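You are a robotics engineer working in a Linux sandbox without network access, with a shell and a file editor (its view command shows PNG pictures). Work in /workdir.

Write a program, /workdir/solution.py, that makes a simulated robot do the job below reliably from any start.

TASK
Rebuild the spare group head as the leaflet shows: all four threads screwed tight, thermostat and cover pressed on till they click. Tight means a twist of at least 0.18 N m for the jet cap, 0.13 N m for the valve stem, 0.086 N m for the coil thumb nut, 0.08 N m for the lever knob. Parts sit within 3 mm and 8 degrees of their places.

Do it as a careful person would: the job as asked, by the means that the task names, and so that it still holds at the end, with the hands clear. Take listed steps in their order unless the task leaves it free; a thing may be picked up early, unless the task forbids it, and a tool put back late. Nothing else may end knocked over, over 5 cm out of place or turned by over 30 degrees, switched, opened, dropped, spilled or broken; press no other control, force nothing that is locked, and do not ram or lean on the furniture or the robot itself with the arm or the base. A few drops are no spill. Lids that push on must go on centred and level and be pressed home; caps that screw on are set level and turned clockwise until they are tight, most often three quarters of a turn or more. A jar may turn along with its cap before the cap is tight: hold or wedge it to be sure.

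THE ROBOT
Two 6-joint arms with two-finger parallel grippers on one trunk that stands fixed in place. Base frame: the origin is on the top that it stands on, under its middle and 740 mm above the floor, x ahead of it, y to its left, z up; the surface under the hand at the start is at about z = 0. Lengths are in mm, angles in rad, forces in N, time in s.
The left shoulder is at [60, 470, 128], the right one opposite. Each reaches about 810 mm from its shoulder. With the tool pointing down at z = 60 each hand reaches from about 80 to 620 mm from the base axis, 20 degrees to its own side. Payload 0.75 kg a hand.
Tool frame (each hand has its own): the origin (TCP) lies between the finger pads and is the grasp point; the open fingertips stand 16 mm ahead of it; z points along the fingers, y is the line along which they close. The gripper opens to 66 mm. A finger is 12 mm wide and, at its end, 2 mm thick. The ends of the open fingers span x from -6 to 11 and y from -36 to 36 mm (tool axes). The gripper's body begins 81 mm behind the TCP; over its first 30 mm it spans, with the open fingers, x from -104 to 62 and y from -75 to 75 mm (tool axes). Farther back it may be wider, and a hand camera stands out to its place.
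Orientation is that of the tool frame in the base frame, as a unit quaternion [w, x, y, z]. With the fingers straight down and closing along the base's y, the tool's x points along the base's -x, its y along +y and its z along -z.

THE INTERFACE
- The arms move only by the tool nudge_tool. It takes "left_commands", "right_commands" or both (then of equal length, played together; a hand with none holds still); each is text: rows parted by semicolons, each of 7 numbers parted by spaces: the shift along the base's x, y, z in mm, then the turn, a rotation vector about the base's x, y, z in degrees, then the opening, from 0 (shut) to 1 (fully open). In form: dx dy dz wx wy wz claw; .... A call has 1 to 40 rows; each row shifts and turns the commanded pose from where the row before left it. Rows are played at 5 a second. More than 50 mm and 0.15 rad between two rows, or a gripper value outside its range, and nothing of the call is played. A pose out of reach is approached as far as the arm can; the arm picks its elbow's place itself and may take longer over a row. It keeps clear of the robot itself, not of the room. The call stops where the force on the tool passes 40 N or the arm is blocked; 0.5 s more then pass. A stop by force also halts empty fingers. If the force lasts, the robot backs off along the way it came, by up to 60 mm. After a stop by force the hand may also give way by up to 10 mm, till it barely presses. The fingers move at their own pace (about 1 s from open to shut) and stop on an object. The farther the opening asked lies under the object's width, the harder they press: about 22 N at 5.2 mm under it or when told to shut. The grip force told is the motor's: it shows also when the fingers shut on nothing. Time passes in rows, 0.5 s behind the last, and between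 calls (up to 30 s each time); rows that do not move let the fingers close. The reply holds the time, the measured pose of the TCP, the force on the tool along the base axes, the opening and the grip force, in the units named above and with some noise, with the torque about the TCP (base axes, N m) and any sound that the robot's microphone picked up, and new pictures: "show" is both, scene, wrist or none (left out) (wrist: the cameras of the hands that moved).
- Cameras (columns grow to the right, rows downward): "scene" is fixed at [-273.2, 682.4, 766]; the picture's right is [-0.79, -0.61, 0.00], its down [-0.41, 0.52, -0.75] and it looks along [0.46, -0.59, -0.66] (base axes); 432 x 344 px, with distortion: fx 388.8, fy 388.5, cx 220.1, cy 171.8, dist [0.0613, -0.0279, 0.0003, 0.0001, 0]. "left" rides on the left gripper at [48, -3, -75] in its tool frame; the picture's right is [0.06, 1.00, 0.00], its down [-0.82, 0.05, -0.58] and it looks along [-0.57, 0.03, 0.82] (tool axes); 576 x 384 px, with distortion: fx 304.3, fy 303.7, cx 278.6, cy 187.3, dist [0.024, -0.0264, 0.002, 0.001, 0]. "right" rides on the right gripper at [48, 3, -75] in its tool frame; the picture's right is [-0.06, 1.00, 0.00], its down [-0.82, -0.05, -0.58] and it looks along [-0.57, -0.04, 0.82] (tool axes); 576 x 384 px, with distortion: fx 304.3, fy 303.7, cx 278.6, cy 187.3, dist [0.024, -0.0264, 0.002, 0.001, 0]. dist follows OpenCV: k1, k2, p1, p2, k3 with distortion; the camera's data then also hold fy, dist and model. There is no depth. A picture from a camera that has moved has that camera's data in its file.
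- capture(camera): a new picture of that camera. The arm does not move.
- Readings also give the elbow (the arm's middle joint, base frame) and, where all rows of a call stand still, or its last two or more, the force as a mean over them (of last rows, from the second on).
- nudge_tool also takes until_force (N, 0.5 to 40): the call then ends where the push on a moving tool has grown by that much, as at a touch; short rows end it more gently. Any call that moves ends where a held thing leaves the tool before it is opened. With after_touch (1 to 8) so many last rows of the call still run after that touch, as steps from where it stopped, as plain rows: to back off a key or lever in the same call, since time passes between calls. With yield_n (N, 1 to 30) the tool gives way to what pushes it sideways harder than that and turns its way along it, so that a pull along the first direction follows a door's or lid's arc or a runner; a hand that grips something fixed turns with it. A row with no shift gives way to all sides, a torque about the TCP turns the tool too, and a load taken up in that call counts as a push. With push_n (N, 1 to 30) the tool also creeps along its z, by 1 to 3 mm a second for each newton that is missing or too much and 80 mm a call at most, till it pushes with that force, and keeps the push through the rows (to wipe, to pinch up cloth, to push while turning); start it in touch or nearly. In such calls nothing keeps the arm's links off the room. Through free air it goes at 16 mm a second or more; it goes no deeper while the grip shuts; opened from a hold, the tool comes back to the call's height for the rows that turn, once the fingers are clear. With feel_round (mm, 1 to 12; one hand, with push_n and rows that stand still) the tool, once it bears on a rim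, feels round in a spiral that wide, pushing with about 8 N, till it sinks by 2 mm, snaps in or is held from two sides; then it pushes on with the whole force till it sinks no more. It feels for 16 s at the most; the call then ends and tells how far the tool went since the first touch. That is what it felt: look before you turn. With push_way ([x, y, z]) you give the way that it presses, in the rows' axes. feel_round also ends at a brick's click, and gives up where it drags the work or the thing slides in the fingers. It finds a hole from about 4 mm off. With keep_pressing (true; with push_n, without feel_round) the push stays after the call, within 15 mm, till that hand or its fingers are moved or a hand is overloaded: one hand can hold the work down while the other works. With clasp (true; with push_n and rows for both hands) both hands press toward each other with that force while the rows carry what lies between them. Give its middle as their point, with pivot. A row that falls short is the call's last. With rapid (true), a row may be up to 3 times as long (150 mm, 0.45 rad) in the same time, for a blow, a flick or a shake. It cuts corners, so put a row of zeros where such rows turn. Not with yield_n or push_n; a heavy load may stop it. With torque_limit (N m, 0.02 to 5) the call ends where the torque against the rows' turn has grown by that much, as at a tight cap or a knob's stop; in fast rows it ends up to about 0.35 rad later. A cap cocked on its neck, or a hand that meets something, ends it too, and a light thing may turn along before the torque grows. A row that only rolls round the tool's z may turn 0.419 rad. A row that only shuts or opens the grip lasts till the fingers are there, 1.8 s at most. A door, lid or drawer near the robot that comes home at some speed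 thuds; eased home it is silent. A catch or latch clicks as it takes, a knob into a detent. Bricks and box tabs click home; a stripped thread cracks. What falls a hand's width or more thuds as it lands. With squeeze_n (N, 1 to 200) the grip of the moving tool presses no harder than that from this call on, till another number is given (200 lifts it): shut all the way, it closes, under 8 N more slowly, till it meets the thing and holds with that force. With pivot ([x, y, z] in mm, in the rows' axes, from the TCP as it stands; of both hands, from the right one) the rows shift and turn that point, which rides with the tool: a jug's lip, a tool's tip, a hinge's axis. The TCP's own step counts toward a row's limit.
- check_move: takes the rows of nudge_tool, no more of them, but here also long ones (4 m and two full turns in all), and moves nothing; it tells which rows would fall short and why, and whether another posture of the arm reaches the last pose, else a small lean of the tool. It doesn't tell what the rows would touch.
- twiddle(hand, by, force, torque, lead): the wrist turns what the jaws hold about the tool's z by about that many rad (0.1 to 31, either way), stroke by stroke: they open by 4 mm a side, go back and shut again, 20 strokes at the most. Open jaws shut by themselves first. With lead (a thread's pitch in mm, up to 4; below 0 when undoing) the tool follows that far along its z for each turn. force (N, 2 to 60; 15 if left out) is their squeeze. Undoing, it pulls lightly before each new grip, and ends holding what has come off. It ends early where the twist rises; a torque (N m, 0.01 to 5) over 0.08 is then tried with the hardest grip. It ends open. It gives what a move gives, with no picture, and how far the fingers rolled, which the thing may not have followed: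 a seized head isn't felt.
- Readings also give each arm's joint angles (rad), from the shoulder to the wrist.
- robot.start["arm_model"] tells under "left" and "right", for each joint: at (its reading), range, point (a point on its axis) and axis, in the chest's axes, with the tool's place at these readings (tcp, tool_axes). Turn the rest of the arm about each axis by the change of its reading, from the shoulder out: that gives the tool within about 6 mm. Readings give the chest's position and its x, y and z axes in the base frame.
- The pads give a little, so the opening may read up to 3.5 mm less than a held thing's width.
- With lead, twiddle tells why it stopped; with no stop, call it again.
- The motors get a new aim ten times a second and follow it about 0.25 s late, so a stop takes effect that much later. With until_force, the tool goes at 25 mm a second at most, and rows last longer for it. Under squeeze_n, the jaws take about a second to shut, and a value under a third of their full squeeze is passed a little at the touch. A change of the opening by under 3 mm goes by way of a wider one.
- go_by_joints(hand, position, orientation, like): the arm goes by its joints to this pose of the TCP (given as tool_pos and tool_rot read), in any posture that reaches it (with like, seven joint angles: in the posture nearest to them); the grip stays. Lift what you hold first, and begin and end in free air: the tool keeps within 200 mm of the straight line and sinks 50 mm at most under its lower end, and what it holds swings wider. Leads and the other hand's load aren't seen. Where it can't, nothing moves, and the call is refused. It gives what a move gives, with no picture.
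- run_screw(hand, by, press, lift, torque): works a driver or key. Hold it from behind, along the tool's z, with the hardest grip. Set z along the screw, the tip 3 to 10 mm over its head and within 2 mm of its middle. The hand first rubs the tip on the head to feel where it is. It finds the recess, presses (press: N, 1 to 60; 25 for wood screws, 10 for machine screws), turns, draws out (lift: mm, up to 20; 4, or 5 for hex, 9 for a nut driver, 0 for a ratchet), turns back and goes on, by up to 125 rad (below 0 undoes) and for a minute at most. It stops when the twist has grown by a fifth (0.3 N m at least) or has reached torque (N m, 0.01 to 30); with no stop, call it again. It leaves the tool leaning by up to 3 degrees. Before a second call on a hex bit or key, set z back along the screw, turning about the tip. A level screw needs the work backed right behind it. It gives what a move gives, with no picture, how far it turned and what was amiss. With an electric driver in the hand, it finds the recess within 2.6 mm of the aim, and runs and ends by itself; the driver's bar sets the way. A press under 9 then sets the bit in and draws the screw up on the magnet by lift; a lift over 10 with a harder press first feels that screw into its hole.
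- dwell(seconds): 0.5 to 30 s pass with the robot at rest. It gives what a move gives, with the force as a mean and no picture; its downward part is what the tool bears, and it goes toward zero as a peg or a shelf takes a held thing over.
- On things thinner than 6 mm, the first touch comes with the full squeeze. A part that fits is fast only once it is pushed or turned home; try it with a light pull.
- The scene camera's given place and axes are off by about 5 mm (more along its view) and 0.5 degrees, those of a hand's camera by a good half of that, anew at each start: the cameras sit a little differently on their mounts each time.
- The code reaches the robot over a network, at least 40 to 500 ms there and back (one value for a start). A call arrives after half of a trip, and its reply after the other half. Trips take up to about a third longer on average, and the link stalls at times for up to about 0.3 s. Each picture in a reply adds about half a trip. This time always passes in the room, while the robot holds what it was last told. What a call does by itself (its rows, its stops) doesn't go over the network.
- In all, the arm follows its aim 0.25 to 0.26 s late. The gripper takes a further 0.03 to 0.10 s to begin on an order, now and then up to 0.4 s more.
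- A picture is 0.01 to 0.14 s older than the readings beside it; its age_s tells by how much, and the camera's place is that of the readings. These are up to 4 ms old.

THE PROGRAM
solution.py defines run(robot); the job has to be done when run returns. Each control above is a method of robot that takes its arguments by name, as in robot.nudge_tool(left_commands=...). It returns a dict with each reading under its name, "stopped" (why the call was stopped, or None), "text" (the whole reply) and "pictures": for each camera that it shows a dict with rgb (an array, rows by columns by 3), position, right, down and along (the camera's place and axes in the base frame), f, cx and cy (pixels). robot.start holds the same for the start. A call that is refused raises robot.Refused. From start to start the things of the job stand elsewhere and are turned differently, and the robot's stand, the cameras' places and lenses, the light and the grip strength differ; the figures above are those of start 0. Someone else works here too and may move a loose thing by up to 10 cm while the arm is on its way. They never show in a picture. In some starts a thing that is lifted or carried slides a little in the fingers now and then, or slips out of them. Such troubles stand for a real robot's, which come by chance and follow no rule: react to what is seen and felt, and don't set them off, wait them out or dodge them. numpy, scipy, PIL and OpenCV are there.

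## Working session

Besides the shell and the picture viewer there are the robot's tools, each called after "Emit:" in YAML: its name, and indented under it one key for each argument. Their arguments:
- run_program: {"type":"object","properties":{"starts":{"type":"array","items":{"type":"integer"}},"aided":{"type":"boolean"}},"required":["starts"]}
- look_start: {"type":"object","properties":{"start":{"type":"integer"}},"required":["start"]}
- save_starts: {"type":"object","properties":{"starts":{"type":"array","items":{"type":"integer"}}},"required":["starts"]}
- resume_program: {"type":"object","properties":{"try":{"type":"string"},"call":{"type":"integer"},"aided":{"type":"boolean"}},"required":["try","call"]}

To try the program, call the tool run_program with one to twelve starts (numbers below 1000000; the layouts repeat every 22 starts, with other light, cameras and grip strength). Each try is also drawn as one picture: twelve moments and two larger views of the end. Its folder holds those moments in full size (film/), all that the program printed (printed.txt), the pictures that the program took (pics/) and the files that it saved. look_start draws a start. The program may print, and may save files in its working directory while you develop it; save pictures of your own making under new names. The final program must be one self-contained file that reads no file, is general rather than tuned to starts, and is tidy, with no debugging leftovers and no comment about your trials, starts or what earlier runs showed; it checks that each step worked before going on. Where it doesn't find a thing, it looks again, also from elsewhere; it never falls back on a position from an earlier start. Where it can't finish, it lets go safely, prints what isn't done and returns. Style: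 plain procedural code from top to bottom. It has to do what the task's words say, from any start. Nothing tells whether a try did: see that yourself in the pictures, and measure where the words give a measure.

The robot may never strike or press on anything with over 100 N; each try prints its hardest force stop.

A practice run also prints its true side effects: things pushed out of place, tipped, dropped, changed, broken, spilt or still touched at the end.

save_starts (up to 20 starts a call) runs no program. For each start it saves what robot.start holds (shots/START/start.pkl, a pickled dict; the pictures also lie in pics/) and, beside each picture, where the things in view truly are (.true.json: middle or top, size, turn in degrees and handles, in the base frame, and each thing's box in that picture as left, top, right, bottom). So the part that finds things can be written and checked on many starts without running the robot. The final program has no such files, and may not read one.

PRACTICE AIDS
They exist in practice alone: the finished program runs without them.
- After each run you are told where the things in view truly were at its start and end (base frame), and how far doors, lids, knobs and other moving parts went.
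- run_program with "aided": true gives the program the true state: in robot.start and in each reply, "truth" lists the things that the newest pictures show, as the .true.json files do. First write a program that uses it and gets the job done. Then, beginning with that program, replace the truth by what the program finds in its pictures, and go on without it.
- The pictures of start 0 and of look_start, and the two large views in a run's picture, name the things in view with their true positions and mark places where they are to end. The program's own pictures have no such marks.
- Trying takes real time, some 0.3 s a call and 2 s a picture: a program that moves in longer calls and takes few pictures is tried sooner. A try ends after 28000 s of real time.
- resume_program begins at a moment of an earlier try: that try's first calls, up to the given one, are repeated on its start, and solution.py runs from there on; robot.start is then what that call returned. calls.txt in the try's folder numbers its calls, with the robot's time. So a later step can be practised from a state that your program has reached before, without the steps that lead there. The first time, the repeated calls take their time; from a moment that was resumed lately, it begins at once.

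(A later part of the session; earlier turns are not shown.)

```bash
cd /workdir; cat src/f_find.py; cat src/dev.py
```

```text
# ---------------------------------------------------------------- looking and finding

ABSENT, FAINT, CLEAR = -.15, .03, .1   # how well a part shows that is surely gone, may be there, is surely there
IN_FINGERS = np.array([.7, .1, 4, 1 * DEG, 7 * DEG, 1 * DEG])  # how a part may slide, in the tool's axes
NUDGED = spread(2.5, 1, 2, 3)
TABLE = list(itertools.product((40, 160, 280), range(-330, 451, 130), [0]))  # the middles of the patches searched


def family(anchor):
    """An anchor, what stands on it and what the hands hold."""
    return [name for name, body in BODIES.items()
            if body['shapes'] and (name == anchor or body['parent'] in (anchor, *HANDS))]


def anchor_of(name):
    return BODIES[name]['parent'] or name


def middle_of(name):
    return place(where(name), (0, 0, TOP.get(name, 0) / 2))


def flip(name):
    """Turns a part end for end."""
    return pose((0, 0, TOP[name]), (np.pi, 0, 0))


def unsettle(name, deviations):
    """Admits that a thing may have moved: in the tool's axes if it is held, else in those of the base."""
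    held = BODIES[name]['parent'] in HANDS
    axes = where(BODIES[name]['parent']) @ rise(TIP - 3) if held else pose(middle_of(name))
    loosen(name, deviations, inv(where(name)) @ axes)


def take_view(hand):
    if hand not in STATE['reply']['pictures']:
        follow(hand, [], show='wrist')
    return make_view(hand, STATE['reply']['pictures'][hand])


def look(hand, anchor, name, doubt):
    """Fits an anchor and its family to a new picture, and tells how well the named part shows.
    If it shows much better when it is allowed to have moved by the doubt, it has moved."""
    view, names, before = take_view(hand), family(anchor), snapshot()
    quality, amount = fit(view, names, [anchor] + [n for n in names if BODIES[n]['parent'] in HANDS])[anchor]
    if anchor not in PARTS and quality < CHANCE and amount > 100:
        restore(before)
        STATE['strayed'].add(anchor)
        raise Trouble(f'the {anchor} is not where it was')
    quality, before = showing(view, name)[0], snapshot()
    unsettle(name, doubt)
    fit(view, [name], [name])
    other = showing(view, name)[0]
    if other > max(quality + .18, FAINT):
        return other
    restore(before)
    return quality


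def outward(hand, point):
    """The bearing of a point from a shoulder."""
    return np.arctan2(*(point[:2] - SHOULDER[hand][:2])[::-1])


def lookouts(hand, target, distance, sides):
    """Takes the open hand, fingers down, to one side of a point after another, its camera aimed at that point."""
    for bearing in outward(hand, target) + np.array(sides) * DEG:
        tool = spin(bearing) @ DOWN
        camera = tool @ BODIES[hand + ' camera']['pose']
        sight = camera[:3, :3] @ (0, -.2, .98)
        tool[:3, 3] = target - distance * sight - camera[:3, 3]
        while crowding(rise(-12) @ tool, FULL_OPENING, obstacles()):
            tool[:3, 3] -= 15 * sight
        if strain(hand, tool) < 15 and reachable(hand, [rise(30) @ tool, tool]):
            travel(hand, tool @ FINGERTIPS, opening=FULL_OPENING, show='wrist')
            yield


def locate(hand, name, deviations, distances):
    """Finds a big thing whose place is only roughly known. It has to show well from each of these distances."""
    unsettle(name, deviations)
    for distance in distances:
        for _ in lookouts(hand, place(where(name), (0, 0, 30)), distance, (-45, 45, 0, 110, -110)):
            before, names = snapshot(), family(name)
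            if fit(take_view(hand), names, [name])[name][0] > .42:
                break
            restore(before)
        else:
            return False
    STATE['strayed'].discard(name)
    return True


def resting(name, slant, bearing, turn):
    """The pose in which a part touches a level surface, its middle over the origin and its top toward a bearing."""
    frame = spin(bearing) @ pose(turn=(0, slant, 0)) @ spin(turn) @ rise(-TOP[name] / 2)
    return rise(-place(frame, CORNERS[name])[:, 2].min()) @ frame


def resting_poses(name, slants, step):
    """Resting poses at these slants, with the top pointing all round, a step apart (in degrees)."""
    spec, period = PARTS[name], PARTS[name].get('flats', (0, 1))[1]
    return [resting(name, slant * DEG, heading(where('mat')) + bearing, turn * DEG)
            for slant in slants if slant <= 90 or not spec.get('alike')
            for bearing in np.linspace(0, 2 * np.pi, int(360 * np.sin(slant * DEG) / step) + 1, endpoint=False)
            for turn in np.arange(-period / 2, period / 2, 22.5 if period > 60 else 30)]


def explain(view):
    """Adds to a view which of its pixels and edges the known things do not account for."""
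    names = [name for name, body in BODIES.items() if body['shapes']]
    seen, free = visible_edges(view, names, 2), np.ones(view['rgb'].shape[:2], np.uint8)
    spots = np.rint(seen['spots']).astype(np.int32)
    free[spots[:, 1], spots[:, 0]] = 0
    for index in np.unique(seen['shape']):
        if np.ptp(seen['points'][seen['shape'] == index], axis=0).max() < 60:
            cv2.fillConvexPoly(free, cv2.convexHull(spots[seen['shape'] == index]), 0)
    free = cv2.erode(free, np.ones((4, 4), np.uint8))
    edge_maps(view, 0)
    edges = [cv2.GaussianBlur(layer * free, (0, 0), 1.5) for layer in view['maps'][0]]
    return dict(view, free=free, unexplained=np.pad(edges, ((0, 0), (1, 1), (1, 1))),
                angles=ARMS[view['hand']]['angles'], eye=where(view['camera']))


def covered(view, name, points):
    """The pixels that these points of a part span."""
    spots = pixels(view, place(inv(where(view['camera'])) @ where(name), points))
    return cv2.fillConvexPoly(0 * view['free'], cv2.convexHull(np.rint(spots).astype(np.int32)), 1)


def green_on_top(view, name):
    """How much more green a part shows toward its top than toward its foot, from -1 to 1."""
    if 'green' not in PARTS[name]:
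        return 0.
    red, green, blue = view['rgb'].transpose(2, 0, 1).astype(float)
    tinted, corners = green > 1.15 * np.maximum(red, blue) + 3, CORNERS[name]
    upper, lower = (covered(view, name, corners[side * (corners[:, 2] - PARTS[name]['green']) >= 0]) for side in (1, -1))
    top, foot = (tinted[area].sum() / (area.sum() + 10) for area in (upper > lower, lower > upper))
    return top - foot


def standing_out(view, name):
    """How much more than by chance the colours within a part's outline differ from all that lies round it."""
    mask = covered(view, name, CORNERS[name])
    near, far = (cv2.dilate(mask, np.ones((size, size), np.uint8)) for size in (7, 17))
    inside, around = (np.flatnonzero(area)[::area.sum() // 200 + 1] for area in (mask > 0, far > near))
    if min(len(inside), len(around)) < 20:
        return 0.
    colours = view['image'].reshape(-1, 3)
    gap = np.quantile(cdist(colours[inside], colours[around], 'sqeuclidean'), .04, axis=1)
    return np.mean(view['free'].flat[inside] * (gap / (gap + 36) - .45))


def match(view, name, frame, shifts):
    """How well a part's outline lies on unexplained edges when it is moved from a pose by each of these shifts."""
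    shapes, eye = PARTS[name]['shapes'], place(inv(frame), view['eye'][:3, 3])
    rows = np.vstack([outline(shape, eye, 1.5 + CORNERS[name].max() / 20) for shape in shapes])
    for shape in shapes:
        rows = rows[~hides(shape, eye, rows[:, :3])]
    rows, to_camera = rows[::len(rows) // 90 + 1], inv(view['eye'])
    spots, ahead = (pixels(view, place(to_camera @ frame, rows[:, :3] + step * rows[:, 3:6])) for step in (0, .1))
    angle = np.arctan2((ahead - spots)[:, 0], (spots - ahead)[:, 1])
    middles = pixels(view, place(to_camera, place(frame, rows[:, :3].mean(0)) + np.r_[np.zeros((1, 3)), shifts]))
    moves, (_, height, width) = np.rint(middles[1:] - middles[0]).astype(np.int32), view['unexplained'].shape
    u, v = ((np.rint(spots[:, k] + 1).astype(np.int32) + moves[:, k, None]).clip(0, size - 1)
            for k, size in enumerate((width, height)))
    layer = np.rint(angle * DIRECTIONS / np.pi).astype(np.int32) % DIRECTIONS
    shares = by_direction(np.c_[np.cos(angle), np.sin(angle)]) * rows[:, 6:]
    return (view['unexplained'].take((layer * height + v) * width + u) @ (shares / shares.sum(0))).min(1)


def candidates(name, views, tiles, cells, poses):
    """Of these poses, set at each cell of each tile, the few at which the views together most suggest a part."""
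    found, best = [], []
    for tile in tiles:
        spots = cells + (*tile[:2], 0)
        spots[:, 2] += floor_under(spots)
        middle = spots.mean(0)
        for rest in poses:
            score = sum(match(view, name, pose(middle) @ rest, spots - middle) for view in views)
            found.append((score.max(), pose(spots[score.argmax()]) @ rest))
    for _, frame in sorted(found, key=lambda item: -item[0])[:100]:
        ends = place(frame, [(0, 0, TOP[name] / 2 + side) for side in (-15, 15)])
        if all(norm(ends - other, axis=1).max() > 7 for other, _ in best):
            best.append((ends, frame))
    return [frame for _, frame in best[:6]]


def refine(name, views, frame, deviations):
    """Fits a part to several views, beginning at this pose. Tells how well it shows in all of them."""
    BODIES[name]['shapes'] = PARTS[name]['shapes']
    put(name, None, frame, np.full(6, 1e-4))
    unsettle(name, deviations)
    now = {hand: arm['angles'] for hand, arm in ARMS.items()}
    for searches, view in itertools.product(([name], []), views):
        ARMS[view['hand']]['angles'] = view['angles']
        fit(view, [name], searches)
    before, found = snapshot(), []
    for view in views:
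        ARMS[view['hand']]['angles'] = view['angles']
        unsettle(name, spread(.7, .7, .3, .3))  # the views do not agree exactly
        fit(view, [name])
        found.append((*showing(view, name), standing_out(view, name) + green_on_top(view, name)))
        restore(before)
    for hand, angles in now.items():
        ARMS[hand]['angles'] = angles
    quality, amount, contrast = np.transpose(found)
    ends = place(where(name), [(0, 0, 0), (0, 0, TOP[name])])
    sunk = max(0, (floor_under(ends) - ends[:, 2]).max() - 2.5)
    cluttered = any(norm(ends.mean(0)[:2] - (x, y)) < radius + 15 for x, y, radius, _ in KEEP_OUT)
    return (quality + .3 * contrast) @ amount / (amount.sum() + 50) / (1 + cluttered) - .05 * sunk


def choose(name, views, frames, centre, reach):
    """Puts a part where it shows best: at one of these poses, or else at home, in its slot or as it was laid down.
    Likely ways to rest are favoured. Tells how well it shows."""
    spec, laid, guesses = PARTS[name], BODIES[name].get('laid', []), []
    for frame in frames + [other for other in laid if norm(other[:2, 3] - centre[:2]) < reach]:
        corners = place(frame, CORNERS[name])
        propped = corners[:, 2].min() > floor_under(corners).min() + 1
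        standing = abs(frame[2, 2]) > .99 and TOP[name] > 10
        deviations = spread(2, 2 if propped else .3 + .04 * TOP[name], 2 if standing else 6, 10)
        contrary = any(frame[:3, 2] @ other[:3, 2] < -.7 for other in laid)
        guesses.append((frame, deviations, (1 + .25 * (frame[2, 2] > .99) + .15 * (not propped)) / (1 + .3 * contrary)))
    usual = [(home(name, spec.get('start', spec['seat'])), spread(.7, 3, 1.5, 2), 1.5)]
    if spec['slot']:
        usual.append((where('mat') @ pose(spec['slot']), spread(1, 1, 1.5, 5), 1.4))
    before, results = snapshot(), []
    for frame, deviations, liking in guesses + [guess for guess in usual if norm(guess[0][:2, 3] - centre[:2]) < reach]:
        quality = refine(name, views, frame, deviations)
        results.append((quality * liking, quality, snapshot()))
        restore(before)
    _, quality, best = max(results, key=lambda result: result[0])
    restore(best)
    return quality


def gather(name, centre, distance):
    """Pictures of a point from up to three sides, in which a missing part is to be looked for."""
    hand, views = 'left' if centre[1] > 0 else 'right', []
    use(hand)
    BODIES[name].update(shapes=[], parent=None)
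    distance += 2 * CORNERS[name][:, 0].max()
    for _ in itertools.islice(lookouts(hand, centre, distance, (-110, 0, 110, 55, -55)), 3):
        view = take_view(hand)
        for anchor in ('mat', 'head'):
            before = snapshot()
            if fit(view, family(anchor), [anchor])[anchor][0] < CHANCE:
                restore(before)
        views.append(explain(view))
    return views


def grid(across, heights):
    return np.array(list(itertools.product(across, across, heights)), float)


def examine(name, spot):
    """Looks for a part round a spot, and then from near by at what seems to be it. Tells how well it shows."""
    centre = np.r_[spot[:2], floor_under(spot[None])]
    far = gather(name, centre, 210)
    if not far:
        return ABSENT
    tiles = [centre + tile for tile in grid(range(-100, 101, 50), [0]) if norm(tile) < 130]
    frames = candidates(name, far, tiles, grid(np.arange(-25, 25, 2.5), (0, 7)), resting_poses(name, (0, 90, 180), 21))
    quality = choose(name, far, frames, centre, 200)
    if quality < FAINT:
        return quality
    first, centre = where(name), middle_of(name)
    near = gather(name, centre, 130)
    frames = candidates(name, near or far, [centre], grid(np.arange(-13.5, 14, 1.5), range(0, 22, 3)),
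                        resting_poses(name, range(0, 181, 15), 17))
    return choose(name, far + near, [first, *frames] + [first @ flip(name)] * ('alike' not in PARTS[name]), centre, 40)


def find(name):
    """Looks for a part where it was last and then ever farther off. With no clear sight of it, the best one counts."""
    last, tried = middle_of(name), []
    for spot in np.array([last, *sorted(TABLE, key=lambda spot: norm(spot - last))], float):
        tried.append((examine(name, spot), where(name)))
        if tried[-1][0] > (FAINT if BODIES[name].get('laid') and norm(middle_of(name) - last) < 15 else CLEAR):
            return
    quality, frame = max(tried, key=lambda entry: entry[0])
    STATE['guesses'] += 1
    if quality < FAINT or STATE['guesses'] > 3:
        BODIES[name]['shapes'] = []
        raise Unfinished(f'the {name} is nowhere to be seen')
    BODIES[name]['shapes'] = PARTS[name]['shapes']
    put(name, None, frame, spread(1, 1, 1.5, 1.5))




# ======== DEV ONLY
import pickle, time, os, traceback, sys
np.set_printoptions(suppress=True, linewidth=200, precision=2)
DEV = dict(calls=0, n=0, truth={})
def log(*a):
    with open('log.txt', 'a') as f: print(*a, file=f)
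def _wrap(name, after):
    f = globals()[name]
    def g(*a, **k):
        r = f(*a, **k); after(r, *a, **k); return r
    globals()[name] = g
def _call(r, control, **k):
    DEV['calls'] += 1
    t = r.get('truth')
    if t:
        for x in (t['things'] if isinstance(t, dict) else t): DEV['truth'].setdefault(DEV['calls'], []).append(x)
    extra = [l for l in r['text'].split('\n') if not any(l.startswith(p) for p in ('clock', 'left_', 'right_', 'chest', 'left joints', 'right joints', 'stops so far'))]
    if r['stopped'] or control not in ('nudge_tool', 'go_by_joints') or any(l.strip() and 'picture' not in l for l in extra):
        log('   !', DEV['calls'], control, {a: b for a, b in k.items() if 'commands' not in a}, r['stopped'], '|', ' / '.join(l for l in extra if not l.startswith('stopped'))[:700], *([r[k['hand'] + '_tool_pos'], r[k['hand'] + '_grip_width'], r['clock']] if control == 'twiddle' else []))
    with open('calls.pkl', 'ab') as f: pickle.dump((DEV['calls'], control, k, {a: b for a, b in r.items() if a != 'pictures'}, {h: dict(a) for h, a in ARMS.items()}), f)
_wrap('call', _call)
def _mv(tag):
    def after(r, hand, goal, carried=FINGERTIPS, *a, **k):
        e = -miss(hand, goal, carried); rp = STATE['reply']
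        log('  %d %s %s t%.0f z%.1f err %5.2f %5.2f %5.2f rot %4.1f %4.1f %4.1f lead %s w%.1f F%s' % (DEV['calls'], hand[0], tag, rp['clock'], goal[2, 3], *e[:3], *e[3:] / DEG, ''.join('+' if x > .6 else '-' if x < -.6 else '0' for x in lead(hand)), rp[hand + '_grip_width'], rp[hand + '_ft_force']))
    return after
_wrap('steer', _mv('st')); _wrap('travel', _mv('TR'))
def _fing(r, hand, opening, *a, **k): log('  %d fingers %.1f -> %.1f F%.1f' % (DEV['calls'], opening, ARMS[hand]['opening'], STATE['reply'][hand + '_gripper_force']))
_wrap('fingers', _fing)
def _pos(tag):
    def after(r, hand, *a, **k):
        n = DEV.get('part'); rp = STATE['reply']
        log('  %d %s %s %s t%.0f -> %s at' % (DEV['calls'], hand[0], tag, a[0] if np.isscalar(a[0]) else '', rp['clock'], r), in_head(n), 'tilt', (inv(where('head')) @ where(n))[:2, 2] / DEG, ''.join('+' if x > .6 else '-' if x < -.6 else '0' for x in lead(hand)), 'w%.1f F%s' % (rp[hand + '_grip_width'], rp[hand + '_ft_force']))
    return after
_wrap('line_up', _pos('LU')); _wrap('lower', _pos('LO')); _wrap('press', _pos('PR'))
def _roll(r, hand, angle, *a, **k):
    rp = STATE['reply']; n = DEV.get('part'); T = [x for x in (rp.get('truth') or []) if n.split()[-1] in x['name']]
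    log('  %d RO %.2f t%.0f -> %s %.3f tw %.2f w%.1f tip' % (DEV['calls'], angle, rp['clock'], r, wrist_angle(hand), twist(hand), rp[hand + '_grip_width']), (inv(home(n, 0)) @ where(hand) @ FINGERTIPS)[:3, 3], 'F', rp[hand + '_ft_force'], *[(x['yaw'], x['tilt'], x['foot_top_z'][0]) for x in T[:1]])
_wrap('roll', _roll)
_wrap('plan', lambda r, h, n, *a: log('  grasp none', h, DEV.pop('checks', 0)) if r[0] is None else log('  grasp turn %.0f lean %.0f checks %d swing %.0f' % (heading(r[0] @ DOWN) / DEG, np.arccos(-r[0][2, 2]) / DEG, DEV.pop('checks', 0), heading(inv(where('head')) @ r[1]) / DEG)))
def _init(self, *a): Exception.__init__(self, *a); log('## %s: %s  call %d t%.0f' % (type(self).__name__, a[0], DEV['calls'], STATE['reply']['clock']))
Trouble.__init__ = Unfinished.__init__ = _init
def _desc(n): f = where(n); return 'at %s tilt %.0f axis %s' % (f[:3, 3], tilt(f) / DEG, f[:3, 2])
def _truth(n):
    k = max(DEV['truth'], default=None)
    return [(x['name'], x['centre'], x['tilt']) for x in DEV['truth'].get(k, []) if n.split()[-1] in x['name']]
_wrap('refine', lambda r, n, *a: log('    refine %.2f' % r, _desc(n)))
_wrap('choose', lambda r, n, v, f, c, reach: log('  SR', STATE['working'], n, c, 'near' if reach < 100 else 'far', '-> %.2f' % r, _desc(n), 't%.0f cpu %.0f' % (STATE['reply']['clock'], time.process_time()), _truth(n)))
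_wrap('calibrate_mount', lambda r, h: log('  mount', h, r))
_wrap('locate', lambda r, h, n, *a: log('  locate', h, n, r, _desc(n), 'yaw %.0f' % (heading(where(n)) / DEG)))
def _chk(r, *a): DEV['checks'] = DEV.get('checks', 0) + 1; DEV['calls'] += 0
_wrap('reachable', _chk)
def _fit(q, view, names, *a, **k):
    caller = sys._getframe(2).f_code.co_name
    if caller == 'refine': return
    if caller == 'look' and len(names) == 1 and view.get('logged'):
        DEV['loose'] = difference(where(names[0]), view['logged'][names[0]]) / (1, 1, 1, DEG, DEG, DEG); return
    view['logged'] = {m: where(m) for m in BODIES}
    DEV['n'] += 1; hand = view['hand']
    held = [n for n in names if BODIES[n]['parent'] == hand]
    log(' LOOK %d call %d' % (DEV['n'], DEV['calls']), ' '.join('%s %.2f/%d' % (n.replace(' ', '_'), x, c) for n, (x, c) in q.items() if c > 3 and (x < .5 or n in held or n in ('head', 'mat', DEV.get('part')))), *[difference(BODIES[n]['pose'] @ rise(0), pose(turn=(0, 0, 0)))[:3] for n in held], *[BODIES[n]['pose'][:2, 2] / DEG for n in held])
    n = DEV.get('part')
    if n in BODIES and 'head' in BODIES and DEV['calls'] in DEV['truth']:
        T = DEV['truth'][DEV['calls']]; H = [x for x in T if 'head' in x['name']]
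        if H and 'head' in names:
            Hf = pose((*H[0]['centre'][:2], 0), (0, 0, H[0]['yaw'] * DEG)) @ pose((-19, 0, 0)); est = place(inv(where('head')) @ where(n), (0, 0, TOP[n] / 2))
            c = min(T, key=lambda x: norm(place(inv(Hf), x['centre']) - est) + 100 * (n.split()[-1] not in x['name']))
            if n.split()[-1] in c['name']: log('    truth', c['name'], place(inv(Hf), c['centre']), 'tilt', c['tilt'], 'yaw', c['yaw'], c['foot_top_z'], 'est', est, {a: b for a, b in c.items() if a not in ('name', 'centre', 'size', 'yaw', 'tilt', 'foot_top_z', 'box')})
    with open('look%03d.pkl' % DEV['n'], 'wb') as f:
        pickle.dump(dict(view={a: view[a] for a in ('rgb', 'f', 'fy', 'cx', 'cy', 'dist', 'hand')}, seen={a: view['seen'][a].astype(np.float32) for a in ('spots', 'found')} if 'seen' in view else None, names=names, q=q, part=DEV.get('part'), opening=ARMS[hand]['opening'], poses={m: where(m) for m in BODIES}, parents={m: b['parent'] for m, b in BODIES.items()}, call=DEV['calls']), f)
_wrap('fit', _fit)
_wrap('showing', lambda r, v, n: DEV.setdefault('sh', []).append(r[0]))
_wrap('look', lambda r, h, a, n, d: log('    shows %.2f' % DEV['sh'][-2], *(('LOOSE %.2f' % r, DEV['loose']) if r != DEV['sh'][-2] else ('(%.2f)' % DEV['sh'][-1],))))
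def checkpoint(tag):
    log('== %s  call %d  t %.0f' % (tag, DEV['calls'], STATE['reply']['clock']))
    with open('ck%04d.pkl' % DEV['calls'], 'wb') as f: pickle.dump((STATE['cov'], {a: b for a, b in STATE.items() if a not in ('robot', 'reply', 'cov')}, ARMS, BODIES, DEV['calls']), f)
def _mark(name):
    f = globals()[name]
    def g(*a, **k):
        for x in a:
            if isinstance(x, str) and x in PARTS: DEV['part'] = x
        checkpoint(name + ' ' + ' '.join(x for x in a if isinstance(x, str))); return f(*a, **k)
    globals()[name] = g
for _n in ('pick', 'insert', 'screw', 'release', 'find', 'bring', 'set_down', 'let_go'): _mark(_n)
def resume(robot, path):
    cov, st, arms, bodies, DEV['calls'] = pickle.load(open(path, 'rb'))
    STATE.update(st, robot=robot, reply=robot.start, cov=cov); ARMS.update(arms); BODIES.clear(); BODIES.update(bodies)
    for n, b in BODIES.items():
        if n in PARTS: b['shapes'] = PARTS[n]['shapes']
        if n == 'head': b['shapes'] = HEAD
        if n == 'mat': b['shapes'] = MAT
    take_readings(robot.start)
_run = run
def run(robot):
    try: script(robot)
    except Exception:
        log(traceback.format_exc()); print(traceback.format_exc()[-600:])
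    log('END calls', DEV['calls'], 'clock', STATE['reply']['clock'], 'cpu', time.process_time())
def which(robot):
    d = [norm(np.subtract(s['left_tool_pos'] + s['right_tool_pos'], robot.start['left_tool_pos'] + robot.start['right_tool_pos'])) + abs(s['pictures']['scene']['f'] - robot.start['pictures']['scene']['f']) for s in (pickle.load(open('/workdir/shots/%d/start.pkl' % k, 'rb')) for k in range(20))]
    return int(np.argmin(d))
_follow = follow
def follow(hand, path, **k):
    n = DEV.get('part')
    if n in DEV.get('drop', ()) and BODIES[n]['parent'] == hand and k.get('take_up') == .015:
        DEV['drop'].remove(n); cut = int(DEV['rng'].integers(3, min(len(path) - 3, 20)))
        arm = ARMS[hand]; real = globals()['as_commands']
        def fake(h, rows):
            text = real(h, rows)[h + '_commands'].split(';')
            return {h + '_commands': ';'.join(r if i < len(text) - 4 else r.rsplit(' ', 1)[0] + ' %.3f' % min(1, (BODIES[n]['span'] + 8) / 66) for i, r in enumerate(text))}
        globals()['as_commands'] = fake
        try: _follow(hand, path[:cut + 3], take_up=.015, rest=1)
        finally: globals()['as_commands'] = real
        _follow(hand, [], rest=4); _follow(hand, [], rest=5, opening=0)
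        log('DROP', n, 'row', cut, 'of', len(path), 'from', where(n)[:3, 3])
        raise Trouble('dropped on purpose')
    return _follow(hand, path, **k)
def chain(robot, names, drop):
    k = int(os.getcwd().split('start')[-1]); DEV.update(drop=set(drop), rng=np.random.default_rng(k))
    begin(robot); survey()
    for name in names:
        DEV['part'] = name
        try: fit_part(name); log('## DONE', name, 't%.0f' % STATE['reply']['clock'])
        except Unfinished:
            let_go(name)
    stand_by(STATE['working'])
```

```bash
cd /workdir; cat src/a_head.py src/b_things.py
```

```text
"""Rebuilds the spare group head with two arms and their hand cameras.

Every thing is known by its shape. The outlines are fitted to the pictures, and one Kalman filter
keeps the poses of the things together with the errors of the arms' joints and camera mounts.
Lengths are in mm and angles in rad; a pose is a 4 x 4 matrix.
"""
import copy
import itertools

import cv2
import numpy as np
from numpy.linalg import inv, norm
from scipy.spatial import ConvexHull
from scipy.spatial.distance import cdist
from scipy.spatial.transform import Rotation

HANDS = ('left', 'right')
DEG = np.pi / 180
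STATE = {}   # the robot, its last reply, the filter's covariance
ARMS = {}    # per hand: joint readings, offsets and commands, the opening, what it holds
BODIES = {}  # per name: shapes, parent, pose in the parent, place in the filter


# ---------------------------------------------------------------- poses

def skew(v):
    return np.array([[0, -v[2], v[1]], [v[2], 0, -v[0]], [-v[1], v[0], 0.]])


def pose(position=(0, 0, 0), turn=(0, 0, 0)):
    """The pose at a position, turned by a rotation vector."""
    result = np.eye(4)
    result[:3, :3] = cv2.Rodrigues(np.array(turn, float))[0]
    result[:3, 3] = position
    return result


def rise(height):
    return pose((0, 0, height))


def spin(angle):
    return pose(turn=(0, 0, angle))


def difference(goal, start):
    """The shift and the rotation vector, in the outer frame, from one pose to another."""
    turn = Rotation.from_matrix(goal[:3, :3] @ start[:3, :3].T).as_rotvec()
    return np.r_[goal[:3, 3] - start[:3, 3], turn]


def between(start, goal, share):
    step = share * difference(goal, start)
    result = pose(turn=step[3:]) @ start
    result[:3, 3] = start[:3, 3] + step[:3]
    return result


def place(frame, points):
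    return np.asarray(points, float) @ frame[:3, :3].T + frame[:3, 3]


def adjoint(frame):
    """Takes a small motion from a frame's own axes to the outer frame."""
    result = np.kron(np.eye(2), frame[:3, :3])
    result[:3, 3:] = skew(frame[:3, 3]) @ frame[:3, :3]
    return result


def heading(frame):
    return np.arctan2(frame[1, 0], frame[0, 0])


def tilt(frame):
    return np.arccos(np.clip(frame[2, 2], -1, 1))


# ---------------------------------------------------------------- shapes

def lathe(profile, x=0., y=0.):
    """A turned shape, from (radius, height) pairs that run from the bottom outward and up."""
    return dict(profile=np.array(profile, float), centre=np.array([x, y, 0.]))


def solid(*side):
    """A turned shape that is closed at both ends."""
    return lathe([(0, side[0][1]), *side, (0, side[-1][1])])


def hollow(bore, depth, *side):
    """A turned shape with a bore in its foot."""
    return lathe([(0, depth), (bore, depth), (bore, 0), *side, (0, side[-1][1])])


def peg(radius, bottom, top):
    return solid((radius, bottom), (radius, top))


def tube(outer, inner, bottom, top, x=0., y=0.):
    return lathe([(inner, bottom), (outer, bottom), (outer, top), (inner, top), (inner, bottom)], x, y)


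def hull(corners):
    """A convex shape with its sharp edges and the two faces beside each."""
    skin = ConvexHull(corners)
    normals = skin.equations[:, :3]
    edges = [(*np.delete(triangle, k), face, other)
             for face, triangle in enumerate(skin.simplices) for k, other in enumerate(skin.neighbors[face])
             if other > face and normals[face] @ normals[other] < .999]
    return dict(corners=skin.points, planes=skin.equations, edges=edges)


def block(*spans):
    return hull(list(itertools.product(*spans)))


def outline(shape, eye, step):
    """Points on the edges that a shape shows to an eye: rows of point, tangent and weight."""
    rows = [np.zeros((0, 7))]

    def line(start, end, weight):
        length = norm(end - start)
        count = min(60, int(length / step) + 1)
        share = (np.arange(count)[:, None] + .5) / count
        rows.append(np.c_[start + share * (end - start), np.tile([*(end - start) / length, weight], (count, 1))])

    if 'lines' in shape:
        for start, end in shape['lines']:
            line(start, end, 1)
    elif 'planes' in shape:
        front = shape['planes'] @ [*eye, 1] > 0
        for i, j, a, b in shape['edges']:
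            if front[a] or front[b]:
                line(shape['corners'][i], shape['corners'][j], .4 if front[a] and front[b] else 1)
    else:
        profile, centre = shape['profile'], shape['centre']
        x, y, z = eye - centre
        reach, bearing = np.hypot(x, y), np.arctan2(y, x)
        run = np.diff(profile, axis=0)
        normal = np.c_[run[:, 1], -run[:, 0]] / norm(run, axis=1)[:, None]
        level = normal[:, 1] * z - (normal * profile[:-1]).sum(1)
        for i in range(0 if (profile[0] == profile[-1]).all() else 1, len(run)):
            radius, height = profile[i]
            angle = np.linspace(0, 2 * np.pi, int(np.clip(2 * np.pi * radius / step, 8, 150)), endpoint=False)
            a, b = (normal[k, 0] * reach * np.cos(angle - bearing) + level[k] > 0 for k in (i - 1, i))
            convex, sharp = run[i] @ normal[i - 1] < 0, normal[i] @ normal[i - 1] < .75
            weight = np.where(a & b, .4 * sharp, 1. * (a ^ b) * convex)
            cos, sin, zero = np.cos(angle), np.sin(angle), 0 * angle
            rows.append(np.c_[centre + np.c_[radius * cos, radius * sin, zero + height],
                              -sin, cos, zero, weight][weight > 0])
        for i in np.flatnonzero((abs(level) < abs(normal[:, 0]) * reach) & (norm(run, axis=1) > .7 * step)):
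            for angle in bearing + np.array([-1, 1]) * np.arccos(-level[i] / normal[i, 0] / reach):
                line(*(centre + [r * np.cos(angle), r * np.sin(angle), h] for r, h in profile[i:i + 2]), 1)
    return np.vstack(rows)


def hides(shape, eye, points, slack=.8):
    """Which of the points a shape hides from an eye."""
    result = np.zeros(len(points), bool)
    length = norm(eye - points, axis=1)
    way = (eye - points) / length[:, None]
    if 'planes' in shape:
        rate = way @ shape['planes'][:, :3].T
        reach = -(points @ shape['planes'][:, :3].T + shape['planes'][:, 3] + .03) / (rate + 1e-12)
        enter, leave = np.where(rate < 0, reach, slack).max(1), np.where(rate >= 0, reach, np.inf).min(1)
        return enter.clip(slack) < np.minimum(leave, length)
    if 'profile' in shape:
        profile, start = shape['profile'], points - shape['centre']
        flat, mixed = (way[:, :2] ** 2).sum(1), (start[:, :2] * way[:, :2]).sum(1)
        closest = (-mixed / (flat + 1e-12)).clip(0, length)
        near = norm(start[:, :2] + closest[:, None] * way[:, :2], axis=1) < profile[:, 0].max() + .1
        if not near.any():
            return result
        start, way, length = start[near], way[near], length[near, None]
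        (r0, z0), (dr, dz) = profile[:-1].T, np.diff(profile, axis=0).T
        u, v = r0 * dz + dr * (start[:, 2:] - z0), dr * way[:, 2:]
        a = dz ** 2 * flat[near, None] - v * v + 1e-12
        b = dz ** 2 * mixed[near, None] - u * v
        square = np.where(dz == 0, 0, b * b - a * (dz ** 2 * (start[:, :2] ** 2).sum(1)[:, None] - u * u))
        for sign in (-1, 1):
            t = (sign * np.sqrt(square.clip(0)) - b) / a
            r = np.hypot(start[:, :1] + t * way[:, :1], start[:, 1:2] + t * way[:, 1:2]) - r0
            share = (r * dr + (start[:, 2:] + t * way[:, 2:] - z0) * dz) / (dr * dr + dz * dz)
            result[near] |= ((square >= 0) & (t > slack) & (t < length) & (abs(share - .5) <= .5)
                             & (abs(r - share * dr) < .05)).any(1)
    return result


# ---------------------------------------------------------------- the things of the job

# The head's frame: origin on the table under the middle of the brass disc, x toward the lever.
JET, VALVE, LEVER = (29.2, 0), (-25.8, 0), (101.2, 0)
HEATER_1, HEATER_2, PROBE, SWITCH = (15.9, 37.9), (-15.9, 37.9), (-15.7, -38), (16, -38)
DISC_TOP = 62.
HEAD = [block((-78, 116), (-71.8, 71.8), (7.7, 7.9)),
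        lathe([(0, 30), (58.4, 30), (58.4, 49.7), (54.9, 49.7), (54.9, 60.5), (53.4, 62), (0, 62)]),
        tube(7.8, 5.7, 62, 83.9, *HEATER_1), tube(7.8, 5.7, 62, 83.9, *HEATER_2),
        tube(8.7, 4.4, 62, 73.8, *JET), tube(8.75, 6.45, 62, 73.8, *VALVE),
        tube(6.35, 4, 62, 83.9, *PROBE), tube(10.7, 8.7, 62, 66.9, *SWITCH),
        lathe([(0, 45), (3.8, 45), (3.8, 87.3), (7, 87.3), (7, 89.3), (4, 89.3), (4, 98.4), (3, 99.4), (0, 99.4)],
              *LEVER)]

# The mat's frame: origin on the table under the mat's middle, x along its short side.
MAT_TOP = 8.
SEAL = [tube(12.75, 9.6, 0, 4)]
HEATER = [solid((2.9, 0), (3.5, 1.5), (3.5, 21)), solid((6.5, 21), (6.9, 22.5), (6.9, 37))]
HEXAGON = [(radius * np.sin(a), radius * np.cos(a), z)
           for a in np.arange(6) * np.pi / 3 for radius, z in ((6, 11), (6, 20.5))]


def part(shapes, slot, socket, mouth, seat, width, grip, **more):
    """slot: its place on the mat. mouth, seat: its foot's height in the head as it meets its socket, and at home.
    width, grip: how wide it is where the fingertips take it, and how far that is above its foot.
    More: flats (first and step of the turns at which it has flats), alike (either end may be up), click,
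    tight (twist) with start (height on the start of its thread), rim (radius of a wall to grip), over (least
    height to come in at), waist (width and grip of a second hold), green (from this height up), hand and driver
    (who places and who turns it)."""
    return dict(shapes=shapes, slot=slot, socket=socket, mouth=mouth, seat=seat, width=width, grip=grip, **more)


PARTS = {
    'jet seal': part(SEAL, (26, -126, 15), JET, 74, 62, 25, 0, alike=True),
    'valve seal': part(SEAL, (78, -126, 15), VALVE, 74, 62, 25, 0, alike=True),
    'jet': part([peg(3.8, 0, 11), hull(HEXAGON), tube(.9, .8, 20.6, 21)], (-26, -126, 8), JET, 74, 63, 11, 13,
                flats=(30, 60)),
    'strainer': part([hollow(7.2, 14, (8.15, 0), (8.15, 15), (7.3, 16))], (-78, -126, 8), JET, 84, 74, 16, 5),
    'jet cap': part([hollow(10, 25, (13.3, 0), (13.3, 28.3), (11.6, 30))], (-78, -70, 8), JET, 90, 66, 26.6, 14,
                    tight=.18, start=70),
    'plunger': part([solid((4.9, 0), (5.85, 1.5), (5.85, 23.9), (5.2, 25.9), (2.8, 25.9), (2.8, 31.3), (1.75, 32.5))],
                    (-26, -70, 8), VALVE, 74, 62, 11.5, 15),
    'spring': part([tube(4.95, 4, 0, 12.9)], (26, -70, 8), VALVE, 95, 88, 9.6, 4, alike=True),
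    'valve stem': part([hollow(9.5, 10, (13.25, 0), (13.25, 13.6), (8.2, 13.6), (8.2, 43.6), (3.85, 43.6),
                               (3.85, 58.8), (3.1, 59.5))], (78, -70, 8), VALVE, 102, 66, 26.5, 4, tight=.13, start=70,
                       waist=(16.4, 24)),
    'first heater': part(HEATER, (-26, -14, 8), HEATER_1, 84, 63, 14, 24),
    'second heater': part(HEATER, (-78, -14, 8), HEATER_2, 84, 63, 14, 24),
    'thermostat': part([solid((7.2, 0), (8, 1.5), (8, 5)), solid((8, 5), (8, 18.5), (7.2, 20), (2.6, 20), (2.6, 20.3))],
                       (78, -14, 8), SWITCH, 67, 62, 15.8, 9, click=True, green=5),
    'probe': part([solid((2.1, 0), (2.7, 1.5), (2.7, 20.5)), solid((6, 20.5), (6.35, 22), (6.35, 37.8))],
                  (26, -14, 8), PROBE, 84, 63, 12.7, 24),
    'coil': part([block((-14.8, 14.8), (-14.8, 14.8), (0, 31.6)), lathe([(9.9, 31.7), (8.9, 31.7), (8.9, 31.3)]),
                  lathe([(8.9, .3), (8.9, -.1), (9.9, -.1)])],
                 (-68, 52, 8), VALVE, 110, 80, 30, 20, flats=(0, 90), over=140, alike=True),
    'washer': part([tube(10.45, 5, 0, 4)], (-5, 52, 15), VALVE, 126, 112, 21, 0, alike=True),
    'thumb nut': part([tube(10.55, 4.6, 0, 10.5)], (55, 52, 8), VALVE, 126, 116, 21, 3, tight=.086, start=123,
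                      alike=True),
    'jacket': part([tube(57.8, 56.3, 0, 80)], None, (0, 0), 62, 50, 2, 62, hand='right', rim=57, over=140, alike=True),
    'lever knob': part([hollow(4.4, 10, (10.55, 0), (10.6, 10.4), (12.65, 28.5), (11.7, 33.8), (6, 38))],
                       (55, 122, 8), LEVER, 101, 89, 24.5, 20, tight=.08, start=96, driver='right'),
    'cover': part([solid((60, 0), (60.3, 17.5), (58, 19.8), (14.4, 19.8), (14.4, 32.5), (12.9, 34))],
                  None, (0, 0), 130, 118, 29, 22, click=True, hand='right'),
}


def corners_of(name):
    """Points that span a part, in its own frame."""
    circle = np.arange(16) * np.pi / 8
    return np.vstack([[(r * np.cos(a), r * np.sin(a), z) for r, z in shape['profile'] for a in circle]
                      if 'profile' in shape else shape['corners'] for shape in PARTS[name]['shapes']])


CORNERS = {name: corners_of(name) for name in PARTS}
TOP = {name: corners[:, 2].max() for name, corners in CORNERS.items()}


def stand(radius, pin, name):
    return lathe([(0, 8), (radius, 8), (radius, 14.9), (pin, 14.9), (pin, 18.3), (0, 18.3)], *PARTS[name]['slot'][:2])


def cup(outer, inner, top, name):
    return tube(outer, inner, MAT_TOP, top, *PARTS[name]['slot'][:2])


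MAT = [block((-104, 103.7), (-158.5, 160.2), (7.7, 7.9)),
       stand(10.7, 8.5, 'jet seal'), stand(10.7, 8.5, 'valve seal'), stand(6.9, 2.9, 'washer'),
       lathe([(0, 8), (2.4, 8), (2.4, 13.5), (0, 13.5)], *PARTS['spring']['slot'][:2]),
       cup(7.8, 5, 19, 'jet'), cup(9.65, 6.9, 14.9, 'plunger'), cup(6.9, 4, 21.5, 'probe'),
       cup(8.9, 6, 21.5, 'first heater'), cup(8.9, 6, 21.5, 'second heater')]

# ---------------------------------------------------------------- the robot

SHOULDER = dict(left=np.array([60, 470, 128.]), right=np.array([60, -470, 128.]))
LINKS = np.array([(0, 0, 0), (0, 0, 0), (59.5, 0, 300), (0, 0, 200), (0, 0, 100), (0, 0, 199.85)])
PITCHING = np.array([0, 1, 1, 0, 1, 0], bool)
CLOCKWISE = dict(left=-1., right=1.)  # the sense of the other joints, about the tool's z
TIP = 16.                           # the fingertips' place along the tool's z
FULL_OPENING = 66.
DOWN = pose(turn=(0, np.pi, 0))     # fingers down, the camera looking along +x
FINGER = [(8.22, 1.58, TIP), (8.22, 0, TIP), (-1.67, 0, TIP), (-1.67, 1.58, TIP),
          (21.4, 30.2, -50), (21.4, 6.6, -50), (-25.8, 6.6, -50), (-25.8, 30.2, -50)]
KNUCKLE = list(itertools.product((-30, 26), (5, 50), (-80, -39)))
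GRIPPER = block((-104, 62), (-75, 75), (-200, -81))


def both_fingers(points, opening):
    return [(np.array(points, float) + (0, opening / 2, 0)) * (1, side, 1) for side in (-1, 1)]


def finger_solids(opening):
    padded = [np.add(corner, margin) for corner in FINGER for margin in itertools.product((-.6, .6), repeat=3)]
    return [hull(points) for piece in (padded, KNUCKLE) for points in both_fingers(piece, opening)]


def finger_edges(opening):
    return [dict(lines=[(p[0], .6 * p[0] + .4 * p[4]), (p[1], p[2]), (p[2], .5 * p[2] + .5 * p[6])])
            for p in both_fingers(FINGER, opening)]


def kinematics(hand, angles):
    """The tool's pose at these joint angles, and each joint's motion as a column (shift at the origin, turn)."""
    frame, columns = pose(SHOULDER[hand]), []
    for link, angle, pitching in zip(LINKS, angles, PITCHING):
        axis = np.array([0, 1., 0] if pitching else [0, 0, CLOCKWISE[hand]])
        frame = frame @ pose(link, axis * angle)
        axis = frame[:3, :3] @ axis
        columns.append([*skew(frame[:3, 3]) @ axis, *axis])
    return frame, np.array(columns).T


def posture(hand, tool):
    """The joint angles for a tool pose, with the elbow up and the wrist bent down."""
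    x, y, z = place(tool, -LINKS[5]) - SHOULDER[hand]
    upper, fore, kink = norm(LINKS[2]), LINKS[3, 2] + LINKS[4, 2], np.arctan2(LINKS[2, 0], LINKS[2, 2])
    bend = np.arccos(np.clip((x * x + y * y + z * z - upper ** 2 - fore ** 2) / (2 * upper * fore), -1, 1))
    waist = np.arctan2(y, x)
    shoulder = np.arctan2(np.hypot(x, y), z) - np.arctan2(fore * np.sin(bend), upper + fore * np.cos(bend)) - kink
    wrist = (inv(spin(waist) @ pose(turn=(0, shoulder + bend + kink, 0))) @ tool)[:3, :3]
    twist, pitch, turn = np.arctan2(wrist[1, 2], wrist[0, 2]), np.arccos(wrist[2, 2]), np.arctan2(wrist[2, 1], -wrist[2, 0])
    return np.array([waist, shoulder, bend + kink, twist, pitch, turn]) * np.where(PITCHING, 1, CLOCKWISE[hand])


def rates_at(columns, frame):
    """How each joint shifts and turns a frame that rides with the tool."""
    return adjoint(pose(-frame[:3, 3])) @ columns


def joint_angles(reply, hand):
    """The six joint readings, sharpened by the reading of the tool's pose."""
    angles = np.delete(np.array(reply[hand + '_joint angles'], float), 2)
    w, x, y, z = reply[hand + '_tool_rot']
    told = pose(reply[hand + '_tool_pos'], Rotation.from_quat([x, y, z, w]).as_rotvec())
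    tool, columns = kinematics(hand, angles)
    weight = 1 / np.array([.12, .12, .12, .0008, .0008, .0008])
    rates = rates_at(columns, tool) * weight[:, None]
    return angles + np.linalg.solve(rates.T @ rates + np.eye(6) / .0007 ** 2,
                                    rates.T @ (weight * difference(told, tool)))
```

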